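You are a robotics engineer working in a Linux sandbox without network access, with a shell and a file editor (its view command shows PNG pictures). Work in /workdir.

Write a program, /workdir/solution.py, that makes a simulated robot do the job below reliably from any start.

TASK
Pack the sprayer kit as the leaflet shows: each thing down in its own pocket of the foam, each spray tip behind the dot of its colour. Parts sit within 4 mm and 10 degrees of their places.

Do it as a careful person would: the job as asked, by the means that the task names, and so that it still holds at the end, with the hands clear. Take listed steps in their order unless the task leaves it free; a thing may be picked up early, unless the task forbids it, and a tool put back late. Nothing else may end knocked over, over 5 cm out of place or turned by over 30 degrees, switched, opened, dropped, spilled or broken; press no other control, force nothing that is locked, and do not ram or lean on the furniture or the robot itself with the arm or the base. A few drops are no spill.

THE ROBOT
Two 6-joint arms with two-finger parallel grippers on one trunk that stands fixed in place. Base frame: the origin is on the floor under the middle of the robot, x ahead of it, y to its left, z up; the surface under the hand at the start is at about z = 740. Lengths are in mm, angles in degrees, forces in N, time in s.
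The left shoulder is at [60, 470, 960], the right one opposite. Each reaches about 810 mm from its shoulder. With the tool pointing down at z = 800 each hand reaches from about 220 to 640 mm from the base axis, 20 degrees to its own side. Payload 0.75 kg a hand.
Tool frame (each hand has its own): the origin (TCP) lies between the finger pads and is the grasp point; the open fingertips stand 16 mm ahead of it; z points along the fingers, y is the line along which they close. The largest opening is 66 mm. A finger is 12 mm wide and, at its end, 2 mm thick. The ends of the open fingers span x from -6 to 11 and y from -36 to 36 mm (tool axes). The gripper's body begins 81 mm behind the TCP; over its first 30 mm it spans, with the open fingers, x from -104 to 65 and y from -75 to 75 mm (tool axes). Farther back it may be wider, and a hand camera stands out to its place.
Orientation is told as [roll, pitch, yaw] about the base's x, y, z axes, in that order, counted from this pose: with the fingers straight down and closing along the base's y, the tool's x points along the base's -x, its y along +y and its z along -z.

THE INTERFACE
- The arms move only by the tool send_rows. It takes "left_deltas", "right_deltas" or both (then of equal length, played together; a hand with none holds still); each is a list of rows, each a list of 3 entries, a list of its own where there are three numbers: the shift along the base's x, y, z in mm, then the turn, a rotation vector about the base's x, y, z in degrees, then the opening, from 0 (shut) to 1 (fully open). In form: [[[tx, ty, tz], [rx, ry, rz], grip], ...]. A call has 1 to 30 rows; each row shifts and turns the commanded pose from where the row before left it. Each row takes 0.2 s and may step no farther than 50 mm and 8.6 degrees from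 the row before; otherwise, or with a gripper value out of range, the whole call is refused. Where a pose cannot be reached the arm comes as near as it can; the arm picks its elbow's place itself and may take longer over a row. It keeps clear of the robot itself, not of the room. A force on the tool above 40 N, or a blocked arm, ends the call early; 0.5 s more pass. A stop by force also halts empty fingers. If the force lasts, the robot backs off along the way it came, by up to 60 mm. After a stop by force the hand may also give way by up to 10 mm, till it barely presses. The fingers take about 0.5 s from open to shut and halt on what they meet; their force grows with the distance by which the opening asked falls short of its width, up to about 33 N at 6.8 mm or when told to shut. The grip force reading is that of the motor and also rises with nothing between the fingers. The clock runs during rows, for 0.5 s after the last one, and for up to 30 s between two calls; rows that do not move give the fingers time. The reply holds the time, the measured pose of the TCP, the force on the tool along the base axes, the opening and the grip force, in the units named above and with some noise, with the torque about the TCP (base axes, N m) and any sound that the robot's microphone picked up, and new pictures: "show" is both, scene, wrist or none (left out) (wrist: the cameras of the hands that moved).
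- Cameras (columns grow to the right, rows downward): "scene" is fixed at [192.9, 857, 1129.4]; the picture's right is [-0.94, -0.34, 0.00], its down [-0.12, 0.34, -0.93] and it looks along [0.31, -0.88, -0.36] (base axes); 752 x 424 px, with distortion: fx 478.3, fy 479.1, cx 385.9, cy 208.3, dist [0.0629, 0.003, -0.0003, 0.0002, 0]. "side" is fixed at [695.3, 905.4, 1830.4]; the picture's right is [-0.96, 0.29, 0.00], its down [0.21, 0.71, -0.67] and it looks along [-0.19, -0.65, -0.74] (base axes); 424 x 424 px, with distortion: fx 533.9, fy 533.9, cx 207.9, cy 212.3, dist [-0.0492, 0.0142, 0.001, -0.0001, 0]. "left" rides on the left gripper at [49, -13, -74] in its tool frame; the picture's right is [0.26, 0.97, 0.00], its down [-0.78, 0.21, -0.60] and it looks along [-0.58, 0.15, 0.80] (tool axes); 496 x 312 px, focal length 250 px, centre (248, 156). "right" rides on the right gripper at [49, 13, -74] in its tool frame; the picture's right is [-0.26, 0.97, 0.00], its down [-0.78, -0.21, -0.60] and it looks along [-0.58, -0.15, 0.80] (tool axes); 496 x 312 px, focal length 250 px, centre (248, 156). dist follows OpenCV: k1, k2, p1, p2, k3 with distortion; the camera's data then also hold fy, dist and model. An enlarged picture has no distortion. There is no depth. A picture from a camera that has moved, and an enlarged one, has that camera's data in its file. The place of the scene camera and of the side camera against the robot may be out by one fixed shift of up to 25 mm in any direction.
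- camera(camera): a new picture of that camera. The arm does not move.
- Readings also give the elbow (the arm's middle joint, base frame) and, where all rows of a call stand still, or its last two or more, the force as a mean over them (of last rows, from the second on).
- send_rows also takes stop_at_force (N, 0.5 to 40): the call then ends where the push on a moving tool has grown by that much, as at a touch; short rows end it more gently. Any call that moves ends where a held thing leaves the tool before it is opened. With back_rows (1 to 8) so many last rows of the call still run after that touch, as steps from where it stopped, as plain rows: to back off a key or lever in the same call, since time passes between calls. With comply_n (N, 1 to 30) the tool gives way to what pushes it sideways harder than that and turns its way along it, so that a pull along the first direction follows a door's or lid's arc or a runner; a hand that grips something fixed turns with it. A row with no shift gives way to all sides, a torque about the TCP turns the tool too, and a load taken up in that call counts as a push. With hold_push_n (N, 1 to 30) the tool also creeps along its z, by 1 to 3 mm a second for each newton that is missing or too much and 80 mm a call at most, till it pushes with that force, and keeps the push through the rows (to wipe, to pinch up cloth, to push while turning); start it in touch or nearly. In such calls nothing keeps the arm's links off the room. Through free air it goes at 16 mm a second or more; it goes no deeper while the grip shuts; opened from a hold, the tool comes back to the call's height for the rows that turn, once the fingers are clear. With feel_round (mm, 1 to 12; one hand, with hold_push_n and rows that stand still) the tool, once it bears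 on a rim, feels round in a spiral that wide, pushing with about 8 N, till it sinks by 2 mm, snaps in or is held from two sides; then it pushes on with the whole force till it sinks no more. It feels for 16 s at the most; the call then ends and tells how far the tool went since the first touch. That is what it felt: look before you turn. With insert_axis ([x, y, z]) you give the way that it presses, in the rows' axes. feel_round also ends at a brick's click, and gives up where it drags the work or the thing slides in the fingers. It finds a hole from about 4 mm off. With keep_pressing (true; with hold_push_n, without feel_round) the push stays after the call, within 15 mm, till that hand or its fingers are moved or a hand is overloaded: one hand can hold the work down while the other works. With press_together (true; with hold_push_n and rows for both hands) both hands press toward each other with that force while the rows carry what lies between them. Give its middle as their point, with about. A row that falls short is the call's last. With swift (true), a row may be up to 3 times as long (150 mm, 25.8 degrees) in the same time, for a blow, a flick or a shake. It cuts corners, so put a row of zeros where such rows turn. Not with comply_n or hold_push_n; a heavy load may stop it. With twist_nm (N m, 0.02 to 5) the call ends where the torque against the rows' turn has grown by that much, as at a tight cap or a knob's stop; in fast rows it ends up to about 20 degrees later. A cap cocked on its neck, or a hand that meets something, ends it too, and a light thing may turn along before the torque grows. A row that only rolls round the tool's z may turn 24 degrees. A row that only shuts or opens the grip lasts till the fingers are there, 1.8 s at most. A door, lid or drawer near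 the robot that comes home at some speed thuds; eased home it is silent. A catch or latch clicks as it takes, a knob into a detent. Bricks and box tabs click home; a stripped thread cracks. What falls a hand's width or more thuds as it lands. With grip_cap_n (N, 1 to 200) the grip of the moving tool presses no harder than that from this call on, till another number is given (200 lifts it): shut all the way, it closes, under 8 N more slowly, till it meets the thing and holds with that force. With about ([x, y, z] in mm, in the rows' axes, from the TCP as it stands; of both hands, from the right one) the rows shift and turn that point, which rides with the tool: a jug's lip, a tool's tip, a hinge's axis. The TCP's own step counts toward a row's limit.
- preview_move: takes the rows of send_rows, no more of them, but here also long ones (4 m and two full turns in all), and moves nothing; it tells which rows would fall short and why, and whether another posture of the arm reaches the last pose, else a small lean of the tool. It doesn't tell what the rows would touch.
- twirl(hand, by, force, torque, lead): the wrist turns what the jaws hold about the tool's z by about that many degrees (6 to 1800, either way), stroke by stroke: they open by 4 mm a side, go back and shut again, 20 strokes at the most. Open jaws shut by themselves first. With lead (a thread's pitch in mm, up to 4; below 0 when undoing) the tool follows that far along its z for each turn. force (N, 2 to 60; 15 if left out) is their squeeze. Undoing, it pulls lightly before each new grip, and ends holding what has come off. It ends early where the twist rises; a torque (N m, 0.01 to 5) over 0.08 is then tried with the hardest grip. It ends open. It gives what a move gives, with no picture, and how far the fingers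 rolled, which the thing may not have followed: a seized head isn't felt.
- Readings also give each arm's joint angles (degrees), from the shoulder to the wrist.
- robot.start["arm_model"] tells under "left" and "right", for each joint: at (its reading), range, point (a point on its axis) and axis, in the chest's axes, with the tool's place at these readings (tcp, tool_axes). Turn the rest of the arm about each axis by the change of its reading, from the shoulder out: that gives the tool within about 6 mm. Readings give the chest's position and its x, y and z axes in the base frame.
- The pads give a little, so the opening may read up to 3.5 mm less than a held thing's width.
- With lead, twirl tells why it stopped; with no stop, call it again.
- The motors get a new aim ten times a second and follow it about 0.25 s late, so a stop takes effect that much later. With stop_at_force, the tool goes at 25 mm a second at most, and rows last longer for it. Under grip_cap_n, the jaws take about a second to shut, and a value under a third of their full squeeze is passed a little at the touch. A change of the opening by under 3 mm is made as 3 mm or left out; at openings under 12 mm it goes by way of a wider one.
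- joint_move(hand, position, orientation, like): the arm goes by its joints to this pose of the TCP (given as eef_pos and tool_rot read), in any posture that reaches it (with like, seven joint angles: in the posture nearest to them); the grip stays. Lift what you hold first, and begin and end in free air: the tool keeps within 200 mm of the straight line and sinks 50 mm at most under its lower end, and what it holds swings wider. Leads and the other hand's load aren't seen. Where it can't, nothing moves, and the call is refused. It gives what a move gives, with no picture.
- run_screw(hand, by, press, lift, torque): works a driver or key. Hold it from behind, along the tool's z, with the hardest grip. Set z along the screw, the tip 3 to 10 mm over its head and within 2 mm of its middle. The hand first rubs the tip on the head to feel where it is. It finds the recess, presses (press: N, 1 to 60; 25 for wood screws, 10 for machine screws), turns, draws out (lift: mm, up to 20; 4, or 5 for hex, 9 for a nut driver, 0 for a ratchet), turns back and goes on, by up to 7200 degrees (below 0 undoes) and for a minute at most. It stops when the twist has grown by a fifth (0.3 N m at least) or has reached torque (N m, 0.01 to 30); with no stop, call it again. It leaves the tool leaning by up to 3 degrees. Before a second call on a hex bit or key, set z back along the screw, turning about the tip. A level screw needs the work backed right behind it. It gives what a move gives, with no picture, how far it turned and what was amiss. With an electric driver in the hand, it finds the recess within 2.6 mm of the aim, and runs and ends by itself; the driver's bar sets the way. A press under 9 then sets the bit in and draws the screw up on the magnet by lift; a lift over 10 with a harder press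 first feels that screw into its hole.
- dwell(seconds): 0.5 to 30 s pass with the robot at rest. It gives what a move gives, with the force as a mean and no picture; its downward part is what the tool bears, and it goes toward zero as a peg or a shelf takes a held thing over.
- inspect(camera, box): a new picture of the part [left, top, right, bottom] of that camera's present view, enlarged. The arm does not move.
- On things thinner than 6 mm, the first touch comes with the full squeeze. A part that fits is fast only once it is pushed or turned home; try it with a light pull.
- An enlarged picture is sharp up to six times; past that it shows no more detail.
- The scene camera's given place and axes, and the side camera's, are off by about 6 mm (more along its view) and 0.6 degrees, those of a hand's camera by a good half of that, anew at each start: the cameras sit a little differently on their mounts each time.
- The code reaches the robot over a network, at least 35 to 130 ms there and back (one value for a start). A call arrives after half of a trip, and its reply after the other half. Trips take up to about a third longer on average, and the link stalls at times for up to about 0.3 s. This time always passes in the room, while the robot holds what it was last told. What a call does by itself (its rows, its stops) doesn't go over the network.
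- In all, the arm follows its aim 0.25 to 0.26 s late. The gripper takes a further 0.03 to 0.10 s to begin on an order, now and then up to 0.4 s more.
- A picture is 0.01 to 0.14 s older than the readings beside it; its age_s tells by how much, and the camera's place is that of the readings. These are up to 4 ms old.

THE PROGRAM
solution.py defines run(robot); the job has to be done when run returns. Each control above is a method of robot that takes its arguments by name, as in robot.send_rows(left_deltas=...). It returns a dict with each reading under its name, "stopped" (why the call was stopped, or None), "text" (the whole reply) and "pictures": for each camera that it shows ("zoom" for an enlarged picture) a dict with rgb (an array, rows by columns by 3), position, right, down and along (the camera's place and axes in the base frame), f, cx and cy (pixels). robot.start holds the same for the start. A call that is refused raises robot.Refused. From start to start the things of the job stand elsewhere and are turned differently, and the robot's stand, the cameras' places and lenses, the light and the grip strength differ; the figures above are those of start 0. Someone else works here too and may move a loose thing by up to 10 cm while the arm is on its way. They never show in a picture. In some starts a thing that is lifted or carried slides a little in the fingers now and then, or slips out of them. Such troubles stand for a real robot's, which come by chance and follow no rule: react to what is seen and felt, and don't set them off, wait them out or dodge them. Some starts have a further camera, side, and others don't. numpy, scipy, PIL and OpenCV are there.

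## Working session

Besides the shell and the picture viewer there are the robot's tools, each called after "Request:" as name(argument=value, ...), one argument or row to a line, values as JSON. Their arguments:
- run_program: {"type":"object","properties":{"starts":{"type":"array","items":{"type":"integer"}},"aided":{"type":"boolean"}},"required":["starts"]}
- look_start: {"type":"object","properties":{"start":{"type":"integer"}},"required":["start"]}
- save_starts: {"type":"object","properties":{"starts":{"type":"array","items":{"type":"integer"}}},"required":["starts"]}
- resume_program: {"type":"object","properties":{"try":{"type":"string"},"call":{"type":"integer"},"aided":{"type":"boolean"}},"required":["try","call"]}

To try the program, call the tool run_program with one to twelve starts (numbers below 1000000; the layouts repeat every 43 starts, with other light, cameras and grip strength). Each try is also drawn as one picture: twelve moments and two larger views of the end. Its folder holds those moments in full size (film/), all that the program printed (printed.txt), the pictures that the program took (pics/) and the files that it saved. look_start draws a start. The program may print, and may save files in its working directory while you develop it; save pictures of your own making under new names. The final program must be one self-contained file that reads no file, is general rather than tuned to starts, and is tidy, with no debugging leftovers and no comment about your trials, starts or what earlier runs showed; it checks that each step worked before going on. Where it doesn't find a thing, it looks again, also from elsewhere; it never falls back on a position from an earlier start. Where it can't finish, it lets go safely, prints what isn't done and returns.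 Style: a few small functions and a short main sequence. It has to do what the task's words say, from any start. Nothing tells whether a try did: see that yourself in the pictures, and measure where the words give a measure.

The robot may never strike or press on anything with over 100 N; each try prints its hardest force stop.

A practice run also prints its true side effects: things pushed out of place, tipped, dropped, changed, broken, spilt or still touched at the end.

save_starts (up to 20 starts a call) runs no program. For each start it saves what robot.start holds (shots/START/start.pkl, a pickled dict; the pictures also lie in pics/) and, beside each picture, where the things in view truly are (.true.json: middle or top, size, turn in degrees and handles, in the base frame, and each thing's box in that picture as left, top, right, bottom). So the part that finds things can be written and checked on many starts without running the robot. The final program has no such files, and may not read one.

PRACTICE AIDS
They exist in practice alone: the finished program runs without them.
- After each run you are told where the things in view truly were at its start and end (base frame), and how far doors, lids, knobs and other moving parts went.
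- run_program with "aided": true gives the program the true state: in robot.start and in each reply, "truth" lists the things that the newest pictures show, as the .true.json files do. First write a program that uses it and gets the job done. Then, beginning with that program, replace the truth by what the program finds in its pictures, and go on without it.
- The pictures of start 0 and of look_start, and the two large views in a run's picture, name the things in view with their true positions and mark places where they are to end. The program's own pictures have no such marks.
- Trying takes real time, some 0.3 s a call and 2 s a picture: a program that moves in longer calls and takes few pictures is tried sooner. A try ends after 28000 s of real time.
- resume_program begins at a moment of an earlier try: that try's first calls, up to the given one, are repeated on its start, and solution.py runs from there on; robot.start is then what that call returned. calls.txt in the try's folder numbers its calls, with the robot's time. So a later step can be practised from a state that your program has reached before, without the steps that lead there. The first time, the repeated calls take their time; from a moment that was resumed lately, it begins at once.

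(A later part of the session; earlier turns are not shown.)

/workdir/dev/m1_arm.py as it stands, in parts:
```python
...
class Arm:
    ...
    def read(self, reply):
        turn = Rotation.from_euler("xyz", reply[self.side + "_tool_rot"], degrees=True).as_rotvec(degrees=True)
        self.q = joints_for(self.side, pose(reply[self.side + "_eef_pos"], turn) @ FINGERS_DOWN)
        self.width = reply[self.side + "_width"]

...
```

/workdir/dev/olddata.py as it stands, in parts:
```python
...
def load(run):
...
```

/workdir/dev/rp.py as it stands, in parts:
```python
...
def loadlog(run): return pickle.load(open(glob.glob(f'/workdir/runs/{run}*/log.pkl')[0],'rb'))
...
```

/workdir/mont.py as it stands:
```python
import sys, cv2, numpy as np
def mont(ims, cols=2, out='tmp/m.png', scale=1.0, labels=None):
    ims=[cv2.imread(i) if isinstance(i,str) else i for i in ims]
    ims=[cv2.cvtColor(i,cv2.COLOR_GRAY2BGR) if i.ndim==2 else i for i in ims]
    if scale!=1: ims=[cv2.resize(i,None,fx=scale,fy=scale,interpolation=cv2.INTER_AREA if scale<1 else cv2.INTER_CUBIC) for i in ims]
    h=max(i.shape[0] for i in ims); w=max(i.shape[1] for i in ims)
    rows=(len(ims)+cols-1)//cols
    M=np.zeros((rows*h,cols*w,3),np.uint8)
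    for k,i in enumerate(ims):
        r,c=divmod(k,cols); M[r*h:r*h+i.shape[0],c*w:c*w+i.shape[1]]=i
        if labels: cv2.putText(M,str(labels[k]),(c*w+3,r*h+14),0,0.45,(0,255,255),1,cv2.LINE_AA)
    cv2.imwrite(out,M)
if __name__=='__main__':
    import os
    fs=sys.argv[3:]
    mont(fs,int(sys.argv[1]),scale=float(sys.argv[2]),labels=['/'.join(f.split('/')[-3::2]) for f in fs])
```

View /workdir/runs/024_start1/film.png

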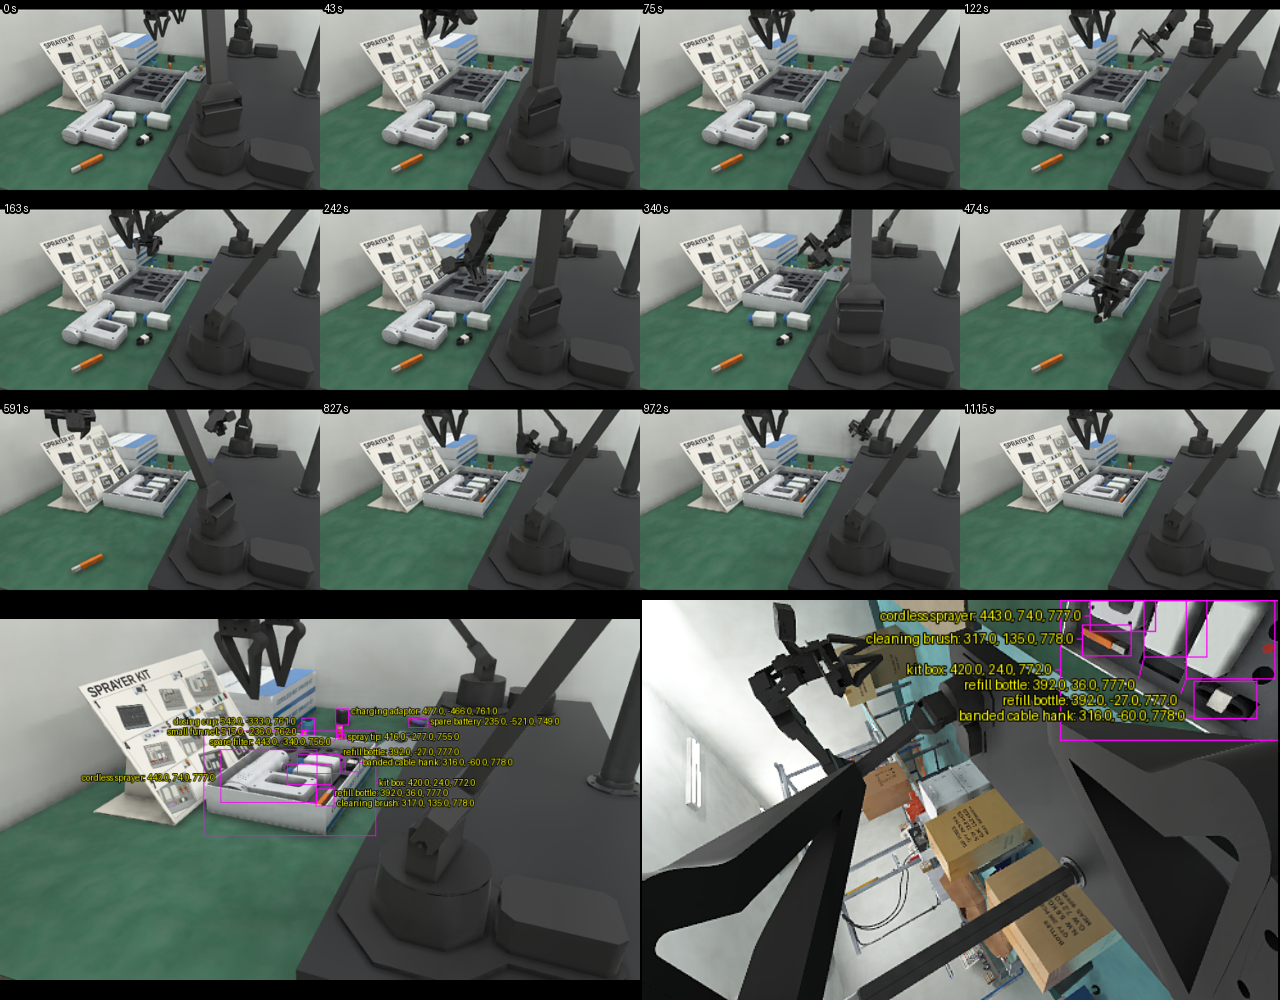

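```bash
cd /workdir && cat > tmp/a1.py <<'E'
exec(open('/workdir/dev/rp.py').read())
L=loadlog('024_start1/'[:-1]+'')
import glob
L=pickle.load(open('/workdir/runs/024_start1/log.pkl','rb'))
idx=[i for i,l in enumerate(L) if l[0]=='note' and l[1]=='close' and l[2][0]=='battery']
for i in range(idx[0]-3,idx[1]+16):
    n,k,r=L[i]
    if n=='note': print(i,'note',k,r[0] if isinstance(r[0],str) else ''); continue
    if n=='send_rows':
        rows=list(k.values())[0]
        print(i,n,len(rows),np.sum([x[0] for x in rows],0),np.sum([x[1] for x in rows],0),'->',r['right_eef_pos'],r['right_tool_rot'],r.get('right_joint angles'),r['stopped'])
        t=r['text']; 
        ex=[l for l in t.split('\n') if not l.startswith(('left_','right_','time_s','chest'))]
        print('      ',ex)
E
python3 tmp/a1.py
```

```text
326 send_rows 30 [  64.95 -380.55   80.23] [ -9.07  34.2  165.62] -> [381.7, -409.1, 899.4] [-3.1, 14.1, 91.1] [19.4, 3.3, 0.0, 119.6, -16.7, 59.6, -63.3] None
       ["right joints allow a turn about the tool's z of: [240.0, -110.0]"]
327 send_rows 17 [ -99.49 -108.49  -52.43] [-7.64 18.34 79.09] -> [283.4, -518.0, 853.1] [12.8, 6.3, 173.9] [-0.5, -10.9, 0.0, 147.9, -21.1, 39.9, -157.8] None
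       ["right joints allow a turn about the tool's z of: [330.0, -10.0]"]
329 note close battery
330 send_rows 9 [-27.19   2.84 -53.76] [0.31 1.87 0.24] -> [269.2, -519.3, 820.2] [13.0, 6.0, 174.3] [-0.7, -5.8, 0.0, 152.6, -26.8, 31.1, -151.6] None
       ["right hand out of reach, approached as far as the arm can: row 6 (row 6: the arm would meet the robot's body; short by 9.0 mm and 0.0 degrees)", "right joints allow a turn about the tool's z of: [0.0, -20.0]"]
331 send_rows 6 [-10.98   3.83 -13.1 ] [ 0.94 -0.02 -0.28] -> [268.8, -519.3, 820.0] [13.0, 6.0, 174.3] [-0.7, -5.8, 0.0, 152.7, -26.8, 31.1, -151.6] None
       ["right hand out of reach, approached as far as the arm can: row 2 (row 2: the arm would meet the robot's body; short by 4.0 mm and 0.0 degrees)", "right joints allow a turn about the tool's z of: [0.0, 0.0]"]
332 send_rows 6 [-12.17   5.44 -11.9 ] [ 1.43  0.21 -0.29] -> [268.5, -519.1, 819.6] [13.0, 5.9, 174.3] [-0.7, -5.8, 0.0, 152.7, -26.8, 31.1, -151.6] None
       ["right hand out of reach, approached as far as the arm can: row 2 (row 2: the arm would meet the robot's body; short by 5.0 mm and 0.0 degrees)", "right joints allow a turn about the tool's z of: [0.0, 0.0]"]
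334 note close battery
335 send_rows 8 [-36.77  14.18 -16.03] [ 3.61  1.   -0.46] -> [268.2, -519.1, 819.5] [13.0, 6.0, 174.1] [-0.7, -5.8, 0.0, 152.7, -26.9, 31.0, -151.3] None
       ["right hand out of reach, approached as far as the arm can: row 2 (row 2: the arm would meet the robot's body; short by 6.0 mm and 0.0 degrees)", "right joints allow a turn about the tool's z of: [0.0, 0.0]"]
336 send_rows 8 [-44.19  18.98  -9.11] [ 5.46  2.87 -1.25] -> [268.0, -519.0, 819.1] [13.0, 6.0, 174.1] [-0.7, -5.8, 0.0, 152.8, -26.9, 31.0, -151.3] None
       ["right hand out of reach, approached as far as the arm can: row 2 (row 2: the arm would meet the robot's body; short by 6.0 mm and 1.0 degrees)", "right joints allow a turn about the tool's z of: [0.0, 0.0]"]
337 send_rows 8 [-51.11  22.86   0.6 ] [ 6.61  5.04 -2.17] -> [267.8, -519.0, 818.9] [13.0, 5.9, 174.2] [-0.7, -5.8, 0.0, 152.8, -26.9, 31.0, -151.3] None
       ["right hand out of reach, approached as far as the arm can: row 2 (row 2: the arm would meet the robot's body; short by 8.0 mm and 1.0 degrees)", "right joints allow a turn about the tool's z of: [0.0, 0.0]"]
338 send_rows 13 [-123.66   50.81   44.04] [14.05 29.32 -6.8 ] -> [267.5, -518.9, 818.8] [13.0, 5.9, 174.2] [-0.7, -5.8, 0.0, 152.9, -26.9, 31.0, -151.3] None
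       ["right hand out of reach, approached as far as the arm can: row 2 (row 2: the arm would meet the robot's body; short by 6.0 mm and 1.0 degrees)", "right joints allow a turn about the tool's z of: [0.0, 0.0]"]
339 send_rows 13 [-106.58    0.55  146.23] [ 2.18 46.73  0.82] -> [163.3, -513.5, 949.1] [17.8, -38.8, 170.8] [-0.5, -14.6, 0.0, 138.6, -12.3, 96.3, -174.5] None
       ['right hand out of reach, approached as far as the arm can: row 11 (row 11: joint 6 at its end (1 is at the shoulder); short by 10.0 mm and 2.0 degrees)', "right joints allow a turn about the tool's z of: [350.0, 0.0]"]
340 send_rows 29 [ 289.66 -102.98  299.26] [ 28.72 134.66  43.87] -> [161.4, -509.8, 968.6] [18.9, -42.1, 169.2] [0.0, -14.6, 0.0, 136.1, -11.8, 102.5, -174.5] None
       ['right hand out of reach, approached as far as the arm can: row 3 (row 3: joint 6 at its end (1 is at the shoulder); short by 18.0 mm and 5.0 degrees)', "right joints allow a turn about the tool's z of: [350.0, 0.0]"]
341 send_rows 3 [0. 0. 0.] [0. 0. 0.] -> [161.7, -509.8, 969.1] [18.9, -42.1, 169.2] [0.0, -14.6, 0.0, 135.9, -11.7, 102.6, -174.5] None
       ["right joints allow a turn about the tool's z of: [350.0, 0.0]"]
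343 note grip battery
344 send_rows 3 [0. 0. 0.] [0. 0. 0.] -> [161.8, -509.6, 969.1] [18.8, -42.1, 169.1] [0.0, -14.6, 0.0, 135.9, -11.7, 102.6, -174.5] None
       ["right joints allow a turn about the tool's z of: [350.0, 0.0]"]
345 send_rows 17 [-70.84  12.16  -5.27] [18.69  7.45 35.2 ] -> [156.1, -506.2, 973.0] [18.2, -40.5, 170.8] [1.4, -17.6, 0.0, 136.9, -11.4, 103.0, -174.5] None
       ['right hand out of reach, approached as far as the arm can: row 5 (row 5: joint 6 at its end (1 is at the shoulder); short by 4.0 mm and 3.0 degrees)', "right joints allow a turn about the tool's z of: [350.0, 0.0]"]
347 send_rows 15 [ 119.48  101.03 -159.32] [33.92 27.39 55.09] -> [161.8, -503.1, 967.7] [18.2, -42.5, 171.8] [2.5, -14.6, 0.0, 136.2, -11.1, 102.6, -174.5] None
       ['right hand out of reach, approached as far as the arm can: row 2 (row 2: joint 6 at its end (1 is at the shoulder); short by 6.0 mm and 2.0 degrees)', "right joints allow a turn about the tool's z of: [350.0, 0.0]"]
349 send_rows 21 [-230.27   73.85  -30.38] [-4.28 43.13 95.37] -> [161.7, -501.8, 968.3] [18.1, -42.6, 172.2] [2.9, -14.6, 0.0, 136.2, -10.9, 102.7, -174.5] None
       ['right hand out of reach, approached as far as the arm can: row 1 (row 1: joint 6 at its end (1 is at the shoulder); short by 5.0 mm and 1.0 degrees)', "right joints allow a turn about the tool's z of: [350.0, 0.0]"]
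```

```bash
cd /workdir && cut -c1-170 runs/024_start4/say.txt | grep -v '^     ' | grep -v 'held q 0.9.*q 0.9\|held q 1.00\|box  q 0.9\|box  q 1.0\|close q 0.9\|close q 1.0' 
```

```text
24 rms 1.22 box [485.7 -31.8] 2.0068965054834456
  find board 0.68 (array([ 374.1, -413.9,  744. ]), 0) [0.68, 0.68, 0.09, 0.09, 0.03, 0.03]
  find sprayer 0.64 (array([582.3, 287.3, 764.2]), 3) [0.64, 0.01, 0.01, 0.01, 0.0, 0.0]
  find bottle 0.96 (array([564.7, 192.1, 762.2]), 0) [0.96, 0.92, 0.29, 0.24, 0.12, 0.12]
  find bottle 0.92 (array([364.4, 234.2, 762.1]), 0) [0.92, 0.24, 0.12, 0.12, 0.06, 0.06]
  find brush 0.75 (array([454.6, 329.7, 748.1]), 0) [0.75, 0.65, 0.64, 0.5, 0.19, 0.19]
  find cable hank 0.65 (array([351.7, 362.5, 749.1]), 0) [0.65, 0.64, 0.08, 0.08, 0.02, 0.02]
  find battery 0.76 (array([ 524.1, -241.3,  749. ]), 0) [0.76, 0.76, 0.03, 0.03, 0.02, 0.02]
  find funnel 0.91 (array([ 572.5, -374.3,  762. ]), 0) [0.91, 0.91, 0.24, 0.23, 0.19, 0.18]
  find adaptor 0.76 (array([ 479.9, -420.4,  761. ]), 0) [0.76, 0.76, 0.72, 0.71, 0.68, 0.62]
  find cup 0.78 (array([ 608.2, -610.5,  761. ]), 180) [0.78, 0.78, 0.78, 0.76, 0.16, 0.15]
  find filter 0.59 (array([ 292.8, -351.9,  756. ]), 0) [0.59, 0.59, 0.57, 0.57, 0.56, 0.56]
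  find filter 0.57 (array([ 407.6, -515.1,  764. ]), 0) [0.57, 0.57, 0.56, 0.56, 0.22, 0.22]
  find grey tip 0.57 (array([ 608.5, -258.1,  755.3]), 0) [0.57, 0.57, 0.45, 0.45, 0.33, 0.22]
  find green tip 0.60 (array([ 654. , -517.6,  755.4]), 0) [0.6, 0.6, 0.6, 0.6, 0.39, 0.39]
  find red tip 0.67 (array([ 470.1, -487.9,  755.4]), 0) [0.67, 0.67, 0.67, 0.66, 0.61, 0.6]
sprayer left cost 8 total 8 lean 7 
  close q 0.85 n 227 [-1.1  0.5  0.9 -0.3 -0.9 -0.2  1. ]
  grip 14.7/14.3 q 0.92 n 60 [ 0.8 -0.7 -0.  -0.2  0.1  0.5  1.5] [-1.2 -0.1  0.1]
  held q 0.82 n 53 | q 0.91 n 60 [-2.   0.2  1.2 -0.5  1.4 -0.5  1.9]
  box  q 0.86 n 89 [-0.1  0.  -0.2  0.   0.  -0.  -0.2]
  box  q 0.89 n 47 [-1.3 -0.1  4.1 -0.  -0.  -0.1 -1.1]
  box  q 0.68 n 36 [-0.9  0.7  4.9 -0.  -0.  -0.  -2.6]
  held q 0.89 n 58 | q 0.91 n 59 [-0.8  0.   0.2  0.1  0.4  0.2  1.5]
  box  q 0.80 n 43 [ 0.1 -0.7  7.2 -0.  -0.  -0.  -1.7]
  held q 0.89 n 58 | q 0.91 n 58 [-0.8  0.   0.2  0.1  0.5  0.3  1.5]
  box  q 0.58 n 36 [ 1.   0.9 -0.3 -0.   0.   0.1 -0.7]
  tries 4 spare 0.7
  box  q 0.89 n 617 [ 0.4  0.2  0.5  0.1  0.1 -0.1 -0.2]
  box  q 0.88 n 399 [ 0.6 -0.8  0.8  0.1  0.2 -0.1 -0.1]
  check sprayer q 0.90 n 548 [-0.2  0.3  0.8  0.  -0.4 -0.2  0.2]
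bottle left cost 0 total 45 lean 5 ('stop', array([308. , 158.1, 740. ]), 0)
  close q 0.14 n 20 [-18.4   4.4  -0.   -0.   -0.2   2.    0. ]
TROUBLE the bottle is not where it was
  find bottle 0.80 (array([531.3, 250.3, 762.2]), 0) [0.8, 0.19, 0.05, 0.05, 0.05, 0.05]
bottle left cost 0 total 44 lean 0 ('stop', array([310. , 164.1, 740. ]), 0)
  grip 43.0/44.2 q 1.00 n 74 [-0.1 -0.6  0.   0.  -0.   0.2  1.2] [-0.4 -0.2 -0.5]
  held q 0.99 n 73 | q 1.00 n 72 [ 0.4 -0.  -0.8  0.4 -0.1 -0.1  0.3]
bottle right cost 4 total 4 lean 30 
  grip 43.0/44.2 q 1.00 n 75 [-1.5  0.6  0.   0.1 -0.1  0.   0.4] [-1.3 -1.1  2.5]
  tries 1 spare 3.3
  check bottle q 0.99 n 289 [ 0.6 -0.4 -0.1 -0.1  0.3  0.1 -0.1]
bottle left cost 0 total 46 lean 0 ('stop', array([322. , 162.1, 740. ]), 0)
  grip 43.0/44.2 q 1.00 n 70 [-0.1 -0.3  0.   0.1  0.1 -0.1  1. ] [-1.8 -0.3  0.7]
  held q 0.89 n 62 | q 0.91 n 63 [ 0.1 -0.2 -0.8  0.1  0.5  0.2  0.1]
bottle right cost 6 total 6 lean 30 
  grip 43.0/44.2 q 0.99 n 89 [ 0.4  0.4  0.1  0.1 -0.1 -0.1  1.2] [ 3.5  1.1 -2. ]
  tries 1 spare 0.0
  box  q 0.88 n 319 [ 0.2  0.3 -0.5 -0.1 -0.1  0.  -0.1]
  check bottle q 0.99 n 271 [-1.2  0.1 -0.5 -0.2 -0.  -0.1  0.1]
cable hank left cost 2 total 48 lean 30 ('stop', array([470. , -48. , 799.3]), 0)
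  grip 23.0/24.0 q 0.95 n 104 [ 0.2 -1.5  0.  -0.  -0.  -0.   0.7] [-0.6 -0.8  0.1]
  held q 0.89 n 98 | q 0.90 n 99 [ 0.2 -0.1 -0.8  0.2 -0.1  0.2  0.2]
cable hank right cost 5 total 5 lean 20 
  close q 0.85 n 149 [ 0.   3.8 -0.1  0.4  0.3 -1.4  0.1]
  close q 0.75 n 130 [ 0.3 -0.2  0.  -0.5 -0.2 -0.1 -0.1]
  grip 23.0/24.0 q 0.72 n 84 [ 0.6  1.  -0.   0.   0.1 -0.9 -0.9] [0.5 1.2 0.5]
  held q 0.72 n 87 | q 0.75 n 82 [ 0.4 -0.2  1.8  0.6 -2.3 -0.6 -0.1]
  held q 0.75 n 90 | q 0.81 n 106 [ 0.1 -0.2  1.5  0.7 -1.1 -0.4  0.1]
  held q 0.68 n 80 | q 0.75 n 88 [-0.5 -0.1  1.9 -0.7  0.1 -0.9  0.6]
  tries 1 spare 2.5
  box  q 0.86 n 332 [ 0.4  0.5 -0.4  0.1  0.1  0.  -0.1]
  check cable hank q 0.82 n 370 [-0.9 -0.4 -0.6 -2.3 -1.3  0.5  0.1]
battery right cost 3 total 3 lean 20 
  grip 16.6/18.0 q 1.00 n 72 [-1.  -0.3 -0.  -0.  -0.1  0.1  0.6] [-0.8  0.8  0.8]
  tries 1 spare 6.6
  box  q 0.81 n 352 [-0.4  3.8 -1.  -0.1 -0.  -0.7 -0.2]
  box  q 0.49 n 110 [-0.9 -0.3 -2.5 -0.1  0.   1.  -1.5]
TROUBLE the box is not where it was
  box  q 0.78 n 239 [-0.6  0.3  0.2  0.  -0.  -0.1  0. ]
  check battery q 1.00 n 186 [-0.  -0.6  0.3  1.8 -0.2 -0.8 -0.4]
brush left cost 2 total 45 lean 30 ('stop', array([470. , -46. , 799.2]), 0)
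  grip 11.1/12.2 q 1.00 n 59 [-1.  -0.9  0.  -0.1 -0.   0.   0.2] [-0.5  0.7  0.5]
brush right cost 3 total 3 lean 25 
  grip 11.1/12.2 q 0.95 n 63 [ 0.2 -0.2  0.   0.   0.   0.  -0. ] [0.5 0.4 0.9]
  tries 1 spare 3.2
  box  q 0.85 n 174 [ 0.9 -0.4 -0.4 -0.1  0.1 -0.1 -0.8]
  check brush q 0.96 n 348 [-2.  -0.8 -0.5 -1.4 -0.3  0.3  0. ]
adaptor right cost 9286 total inf lean 25 
drag [-40.  -69.3   0. ] right cost 1 [ -89.2 -132.5   65. ]
  box  q 0.79 n 92 [-0.3  0.3 -0.2 -0.1  0.1 -0.1 -0.5]
adaptor right cost 6 total 6 lean 35 
  grip 39.0/40.0 q 1.00 n 81 [ 0.1 -0.2 -0.   0.  -0.1  0.3  0. ] [-1.3 -0.2 -0.5]
  held q 0.80 n 65 | q 0.91 n 75 [ 0.1  0.4 -0.4 -0.8  6.7 -0.5 -0. ]
  tries 1 spare 0.0
  check adaptor q 0.70 n 222 [-1.3 -1.2  0.6 -5.3  2.2  1.1  0.2]
cup right cost 13 total 89 lean 50 ('stop', array([ 438.8, -117.2,  817.8]), 90)
  grip 36.3/37.0 q 0.87 n 87 [ 1.1 -1.6  0.2 -0.  -0.   0.1  2.3] [-0.9  1.4  0.8]
cup right cost 6 total 6 lean 50 
  close q 0.84 n 171 [-3.5 11.3  0.2 -1.2 -0.3  4.6 -0.2]
  close q 0.85 n 173 [-0.1 -0.  -0.  -0.2 -0.1 -0.3 -0.2]
  grip 35.4/37.0 q 0.71 n 107 [ 0.5 -0.3 -0.1 -0.1 -0.  -0.8 -0.9] [-0.8 -2.   0.4]
  held q 0.71 n 106 | q 0.73 n 100 [-1.2 -0.5  1.4 -0.2  1.2 -1.1 -0.1]
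  held q 0.66 n 98 | q 0.73 n 101 [-0.9 -0.7  0.9 -0.4 -0.2 -0.5 -0.1]
  held q 0.68 n 102 | q 0.74 n 103 [-0.9 -0.7  1.1  0.  -0.4 -0.4 -0.1]
  tries 1 spare 1.3
  box  q 0.87 n 197 [ 0.   0.5 -0.5  0.1  0.1 -0.   0.1]
  check cup q 0.63 n 272 [-1.2  0.2 -1.2  0.5 -0.8 -0.2 -0. ]
funnel right cost 5 total 5 lean 35 
  grip 10.1/11.0 q 1.00 n 50 [-0.7  0.1  0.  -0.1 -0.1 -0.6  0. ] [-0.4 -0.3  0.6]
  held q 0.82 n 41 | q 1.00 n 48 [-0.4  0.1 -0.9  1.2  2.1  1.  -0. ]
  tries 3 spare 0.0
  check funnel q 1.00 n 54 [ 0.5  0.7  0.3  2.4  1.8  0.1 -0.4]
grey tip right cost 3 total 3 lean 25 
  grip 16.5/17.9 q 1.00 n 84 [-1.6 -0.7  0.   0.   0.  -0.1  0.1] [-0.7 -1.3 -1. ]
  held q 0.89 n 75 | q 0.90 n 76 [ 0.8  0.3 -1.5 -0.2 -0.2  0.2 -0.1]
  tries 1 spare 0.6
  check grey tip q 0.97 n 299 [ 0.7  0.4  1.1 -0.1 -0.4 -0.3  0. ]
green tip right cost 3 total 3 lean 25 
  grip 16.6/17.9 q 0.91 n 77 [-0.6  1.4  0.   0.1 -0.  -1.3  0.1] [-1.1 -0.9 -0.3]
  held q 0.26 n 22 | q 0.89 n 80 [ 1.4  0.6 -0.   1.4  3.5  1.5 -0.2]
  held q 0.74 n 68 | q 0.99 n 95 [-2.1 -0.4  4.5 -1.5  4.1 -1.1 -0. ]
  tries 1 spare 1.1
  box  q 0.88 n 204 [-0.4  0.6 -0.5  0.1  0.  -0.1  0.1]
  check green tip q 0.88 n 267 [-0.9 -0.4  0.9 -0.4  0.3  0.1  0. ]
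red tip right cost 3 total 3 lean 25 
  grip 16.6/17.9 q 0.87 n 74 [ 0.5  0.1  0.   0.2 -0.1 -0.5  0.5] [ 1.4  0.7 -1.1]
  tries 1 spare 2.3
  box  q 0.87 n 197 [-0.2  0.5 -0.5  0.   0.1  0.   0.1]
  box  q 0.70 n 104 [ 0.9 -0.7  0.3  0.  -0.   0.   0. ]
  check red tip q 0.99 n 297 [-1.2  0.1  1.   0.7  0.7  0.1  0. ]
filter right cost 3 total 3 lean 25 
  close q 0.88 n 81 [-0.4 -0.1  0.2 -0.4  0.1 -0.3  0.1]
  grip 16.6/18.0 q 0.91 n 41 [-0.3 -0.5  0.   0.1 -0.1 -0.5  0.2] [-0.5  0.5  0.5]
  held q 0.87 n 39 | q 0.95 n 38 [ 0.7  0.6 -1.8  1.3  0.7  1.2  0.3]
  tries 1 spare 0.9
  box  q 0.84 n 230 [-0.3  0.3 -0.3  0.   0.1  0.1  0.1]
  check filter q 0.98 n 255 [-1.1  0.4  0.2 -2.6  0.6  0.1  0.4]
filter right cost 3 total 3 lean 25 
  grip 16.8/18.0 q 0.95 n 42 [ 0.   0.3  0.   0.3  0.1 -3.9  0.8] [1.1 0.5 0.4]
  tries 1 spare 0.3
  box  q 0.79 n 168 [-0.2  1.  -0.3  0.  -0.  -0.1  0.2]
  check filter q 0.99 n 266 [-0.6 -0.3 -0.1 -0.7 -0.7  0.3  0.3]
  box  q 0.88 n 400 [-0.2  0.4  0.1 -0.1  0.   0.  -0.2]
  box  q 0.82 n 253 [-1.8 -0.3 -0.3  0.3  0.3  0.1  0.1]
  check sprayer q 0.78 n 472 [ 0.7  0.3  0.  -0.   0.2 -0.4  0.1]
  box  q 0.85 n 92 [-0.2 -0.5 -0.4  0.1  0.  -0.1  0.2]
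  box  q 0.84 n 239 [ 0.5  0.2  0.2 -0.  -0.1 -0.1  0.1]
  box  q 0.87 n 187 [-0.4  0.1 -0.4 -0.1 -0.1  0.1  0.1]
  check bottle q 0.99 n 276 [ 0.2  1.2 -0.7 -0.2 -0.6 -0.3  0.2]
  box  q 0.74 n 135 [-0.   0.5  0.1 -0.1 -0.1 -0.1  0.1]
  check bottle q 1.00 n 308 [ 0.1 -1.7  0.  -0.1 -0.2  0.1  0.1]
  check cable hank q 0.81 n 356 [-0.4  1.3 -0.2  3.6  1.9 -0.6  0.2]
  box  q 0.69 n 139 [-0.6  2.8  1.  -0.5  0.4  0.3 -1.7]
  check battery q 0.89 n 130 [-0.1 -0.1 -1.9  1.3 -0.   0.8  0.1]
  box  q 0.88 n 123 [-0.7 -3.6 -0.7 -0.1  0.1  0.1  0.4]
  check brush q 0.91 n 217 [  1.6  -2.2  -1.7 -22.7  -0.4  -0.6   1.8]
brush right cost 187 total 187 lean 34 
  close q 0.89 n 84 [ 0.9 -0.3  0.2  0.3 -0.3  0.2 -0.8]
  grip 12.7/12.2 q 0.98 n 50 [-0.   0.2 -0.   0.  -0.   0.1 -0.3] [ 1.1  0.4 -4.5]
  held q 0.97 n 66 | q 1.00 n 65 [-0.4  0.1 -2.1 -1.5  0.3 -0.9  0.3]
  held q 0.99 n 67 | q 1.00 n 66 [ 0.5  0.2 -2.5 -1.5 -0.8 -0.9  0.3]
  tries 1 spare 0.0
  check brush q 0.84 n 91 [ -1.9  -3.9  -2.2 -19.7  -0.8  -0.1  -0. ]
brush right cost 163 total 163 lean 31 
  grip 12.6/12.2 q 1.00 n 45 [ 0.2  1.   0.   0.   0.  -0.   0.5] [ 2.3  0.9 -3. ]
  tries 1 spare 0.0
  check brush q 0.92 n 193 [  0.7  -2.3  -2.9 -32.3  -1.5   0.3   1.7]
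brush right cost 242 total 242 lean 35 
  close q 0.81 n 38 [-0.5  1.   0.6  0.2 -0.2 -0.4 -0.1]
  close q 0.84 n 76 [ 0.7  0.   0.8  0.3  0.1  0.3 -0. ]
TROUBLE the right arm was stopped: stopped in row 4 (right hand): the force on the tool passed its limit at 41 N (the readings are from after the stop); the commanded pos
brush right cost 211 total 211 lean 33 
  close q 0.89 n 34 [ 2.9  0.4  0.   0.3 -0.3 -0.4 -1.1]
  grip 13.1/12.2 q 0.95 n 40 [-0.  -1.2 -0.  -0.   0.   0.2 -0.1] [ 0.5 -1.2 -4.7]
TROUBLE the right arm was stopped: stopped in row 5 (right hand): the held thing left the tool; the commanded pose is now the measured one
  find brush 0.68 (array([ 345.7, -220.1,  778.7]), 5) [0.68, 0.62, 0.53, 0.52, 0.4, 0.39]
  box  q 0.87 n 110 [-1.1  2.5  0.1 -0.   0.1  0.1 -0.8]
  check brush q 0.91 n 217 [-2.6  1.9 -4.2 -7.  -0.5 -0.8  1.7]
brush right cost 154 total 154 lean 23 
  grip 11.1/12.2 q 1.00 n 35 [ 0.6  3.3  0.  -0.  -0.  -0.3  0.1] [ 1.3 -2.6 -3.8]
  tries 2 spare 0.0
  box  q 0.88 n 100 [ 1.6 -2.8 -2.  -0.  -0.   0.2 -0.4]
  check brush q 0.88 n 255 [-1.3  0.2  1.8 -4.2  5.1  1.  -0.1]
brush right cost 4 total 4 lean 15 
  grip 11.1/12.2 q 1.00 n 39 [-0.8 -0.1  0.   0.   0.  -0.1 -0.1] [0.1 0.2 1. ]
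  tries 2 spare 3.1
  box  q 0.87 n 99 [ 1.8 -2.5 -1.6 -0.  -0.   0.2 -0.4]
  check brush q 0.87 n 227 [-2.   0.3 -1.  -4.5 -0.1  0.9 -0.1]
  box  q 0.88 n 174 [-0.4  0.2 -0.7  0.1  0.1  0.   0.1]
  check adaptor q 0.76 n 261 [ 0.1  0.   0.1  0.  -0.2  0.7  0.2]
  box  q 0.82 n 168 [-0.2  0.5 -0.6  0.1  0.1  0.   0.1]
  check cup q 0.63 n 272 [ 0.1  0.6  0.3  0.1  0.1 -0.4 -0.1]
  box  q 0.89 n 160 [ 0.3  0.4 -0.6  0.1 -0.1 -0.1 -0.1]
  check funnel q 1.00 n 70 [ 0.2  0.1  0.1 -1.8 -2.1  0.3 -0.2]
  box  q 0.83 n 167 [-0.3  0.4 -0.7  0.1 -0.   0.   0.2]
  check grey tip q 0.99 n 299 [ 0.1  0.3 -0.1  0.6 -0.2  0.   0.2]
  check green tip q 0.85 n 251 [ 0.3  0.6 -0.1 -0.  -0.3 -0.1  0. ]
  box  q 0.88 n 182 [ 0.7  1.2 -1.   0.   0.1  0.2  0.3]
  box  q 0.77 n 84 [ 0.6 -0.6 -0.5 -0.4  0.4 -0.4 -0.3]
  check red tip q 0.96 n 304 [0.2 0.6 0.1 0.4 0.  0.1 0. ]
  check filter q 0.99 n 273 [-0.3  0.4  0.2  2.9  0.3  0.3  0.2]
  box  q 0.74 n 68 [-3.5  3.6 -2.6 -0.  -0.  -0.  -0.5]
  box  q 0.89 n 204 [ 3.5 -3.9 -0.5 -0.1 -0.   0.   0.2]
  check filter q 0.78 n 158 [ 2.2 -1.3  1.  -8.6 -9.8 -0.4 -0.1]
filter right cost 5 total 5 lean 39 
  grip 16.8/18.0 q 0.94 n 33 [ 0.4  0.5  0.   0.   0.  -0.3  0.1] [-0.  -0.9 -0.7]
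  held q 0.87 n 39 | q 0.98 n 40 [  0.5  -0.2   2.5   2.1 -16.8   1.3  -0.2]
  held q 0.82 n 36 | q 0.92 n 44 [ 0.5  0.1 -0.1  0.5 -3.9  0.4 -0. ]
  held q 0.86 n 38 | q 0.90 n 43 [ 0.7  0.1 -0.2  1.  -6.1  0.8 -0.1]
  held q 0.86 n 38 | q 0.89 n 42 [ 0.7  0.1 -0.3  0.3 -6.7  0.2 -0. ]
  held q 0.86 n 38 | q 0.96 n 43 [  2.3   0.2  -2.6   0.3 -14.    0.8   0.2]
  held q 0.86 n 38 | q 0.90 n 43 [ 0.5  0.  -0.   0.8 -3.5  0.4 -0.1]
  held q 0.84 n 37 | q 0.90 n 43 [ 0.7 -0.  -0.1  1.  -5.3  0.6 -0.1]
  held q 0.86 n 38 | q 0.89 n 42 [ 0.9  0.  -0.3  0.5 -7.1  0.1 -0. ]
  held q 0.89 n 39 | q 0.98 n 46 [ 0.7 -0.1  0.2  0.4 -5.9 -0.1 -0.1]
  held q 0.84 n 37 | q 0.98 n 45 [ 0.6 -0.2  0.3  0.3 -4.4 -0.  -0.2]
  held q 0.89 n 39 | q 0.94 n 44 [ 0.6  0.   0.5  0.6 -5.1  0.2 -0.1]
  tries 12 spare 0.0
  box  q 0.83 n 220 [ 0.   1.1 -0.3  0.   0.  -0.   0.2]
  check filter q 0.65 n 150 [ 3.7 -0.6 -7.7 -2.  -5.8 -0.1  0.7]
filter right cost 150 total 150 lean 36 
  close q 0.81 n 65 [ 1.9 -0.5  0.4 -0.  -0.  -0.6  1.9]
  close q 0.77 n 51 [-0.9  0.2  0.8  0.1 -0.1 -0.2  1.9]
  grip 16.6/18.0 q 0.50 n 23 [-0.2  0.8  0.   0.  -0.   0.6  1.3] [ 2.5 -1.4 -2.3]
  held q 0.50 n 21 | q 0.83 n 35 [ 10.7   0.8 -16.3   0.7  -9.1   1.2   0.7]
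  held q 0.70 n 30 | q 0.97 n 102 [  4.8  -0.6   6.6   0.3 -53.9  -1.2  -0.1]
TROUBLE the right arm was stopped: stopped in row 15 (right hand): the force on the tool passed its limit at 40 N (the readings are from after the stop); the commanded po
filter right cost 8 total 8 lean 45 
  grip 16.6/18.0 q 0.98 n 48 [-0.3  1.   0.   0.2 -0.1  0.6  0.9] [-0.3  0.5  0.2]
  held q 0.98 n 48 | q 1.00 n 50 [ 1.5  0.7 -2.2 -0.2 -0.8  1.6  0.5]
  held q 0.98 n 48 | q 1.00 n 50 [ 1.5  0.7 -2.2 -0.1 -0.6  1.5  0.5]
  tries 1 spare 0.0
  check filter q 0.97 n 272 [-1.3 -0.2  0.5  0.3  0.9  0.3  0.2]
drag [40.  69.3 -0. ] right cost 0 [ -90.  -132.5   64.5]
  box  q 0.85 n 79 [-3.8  0.4 -0.3  0.1  0.  -0.1  0.2]
```

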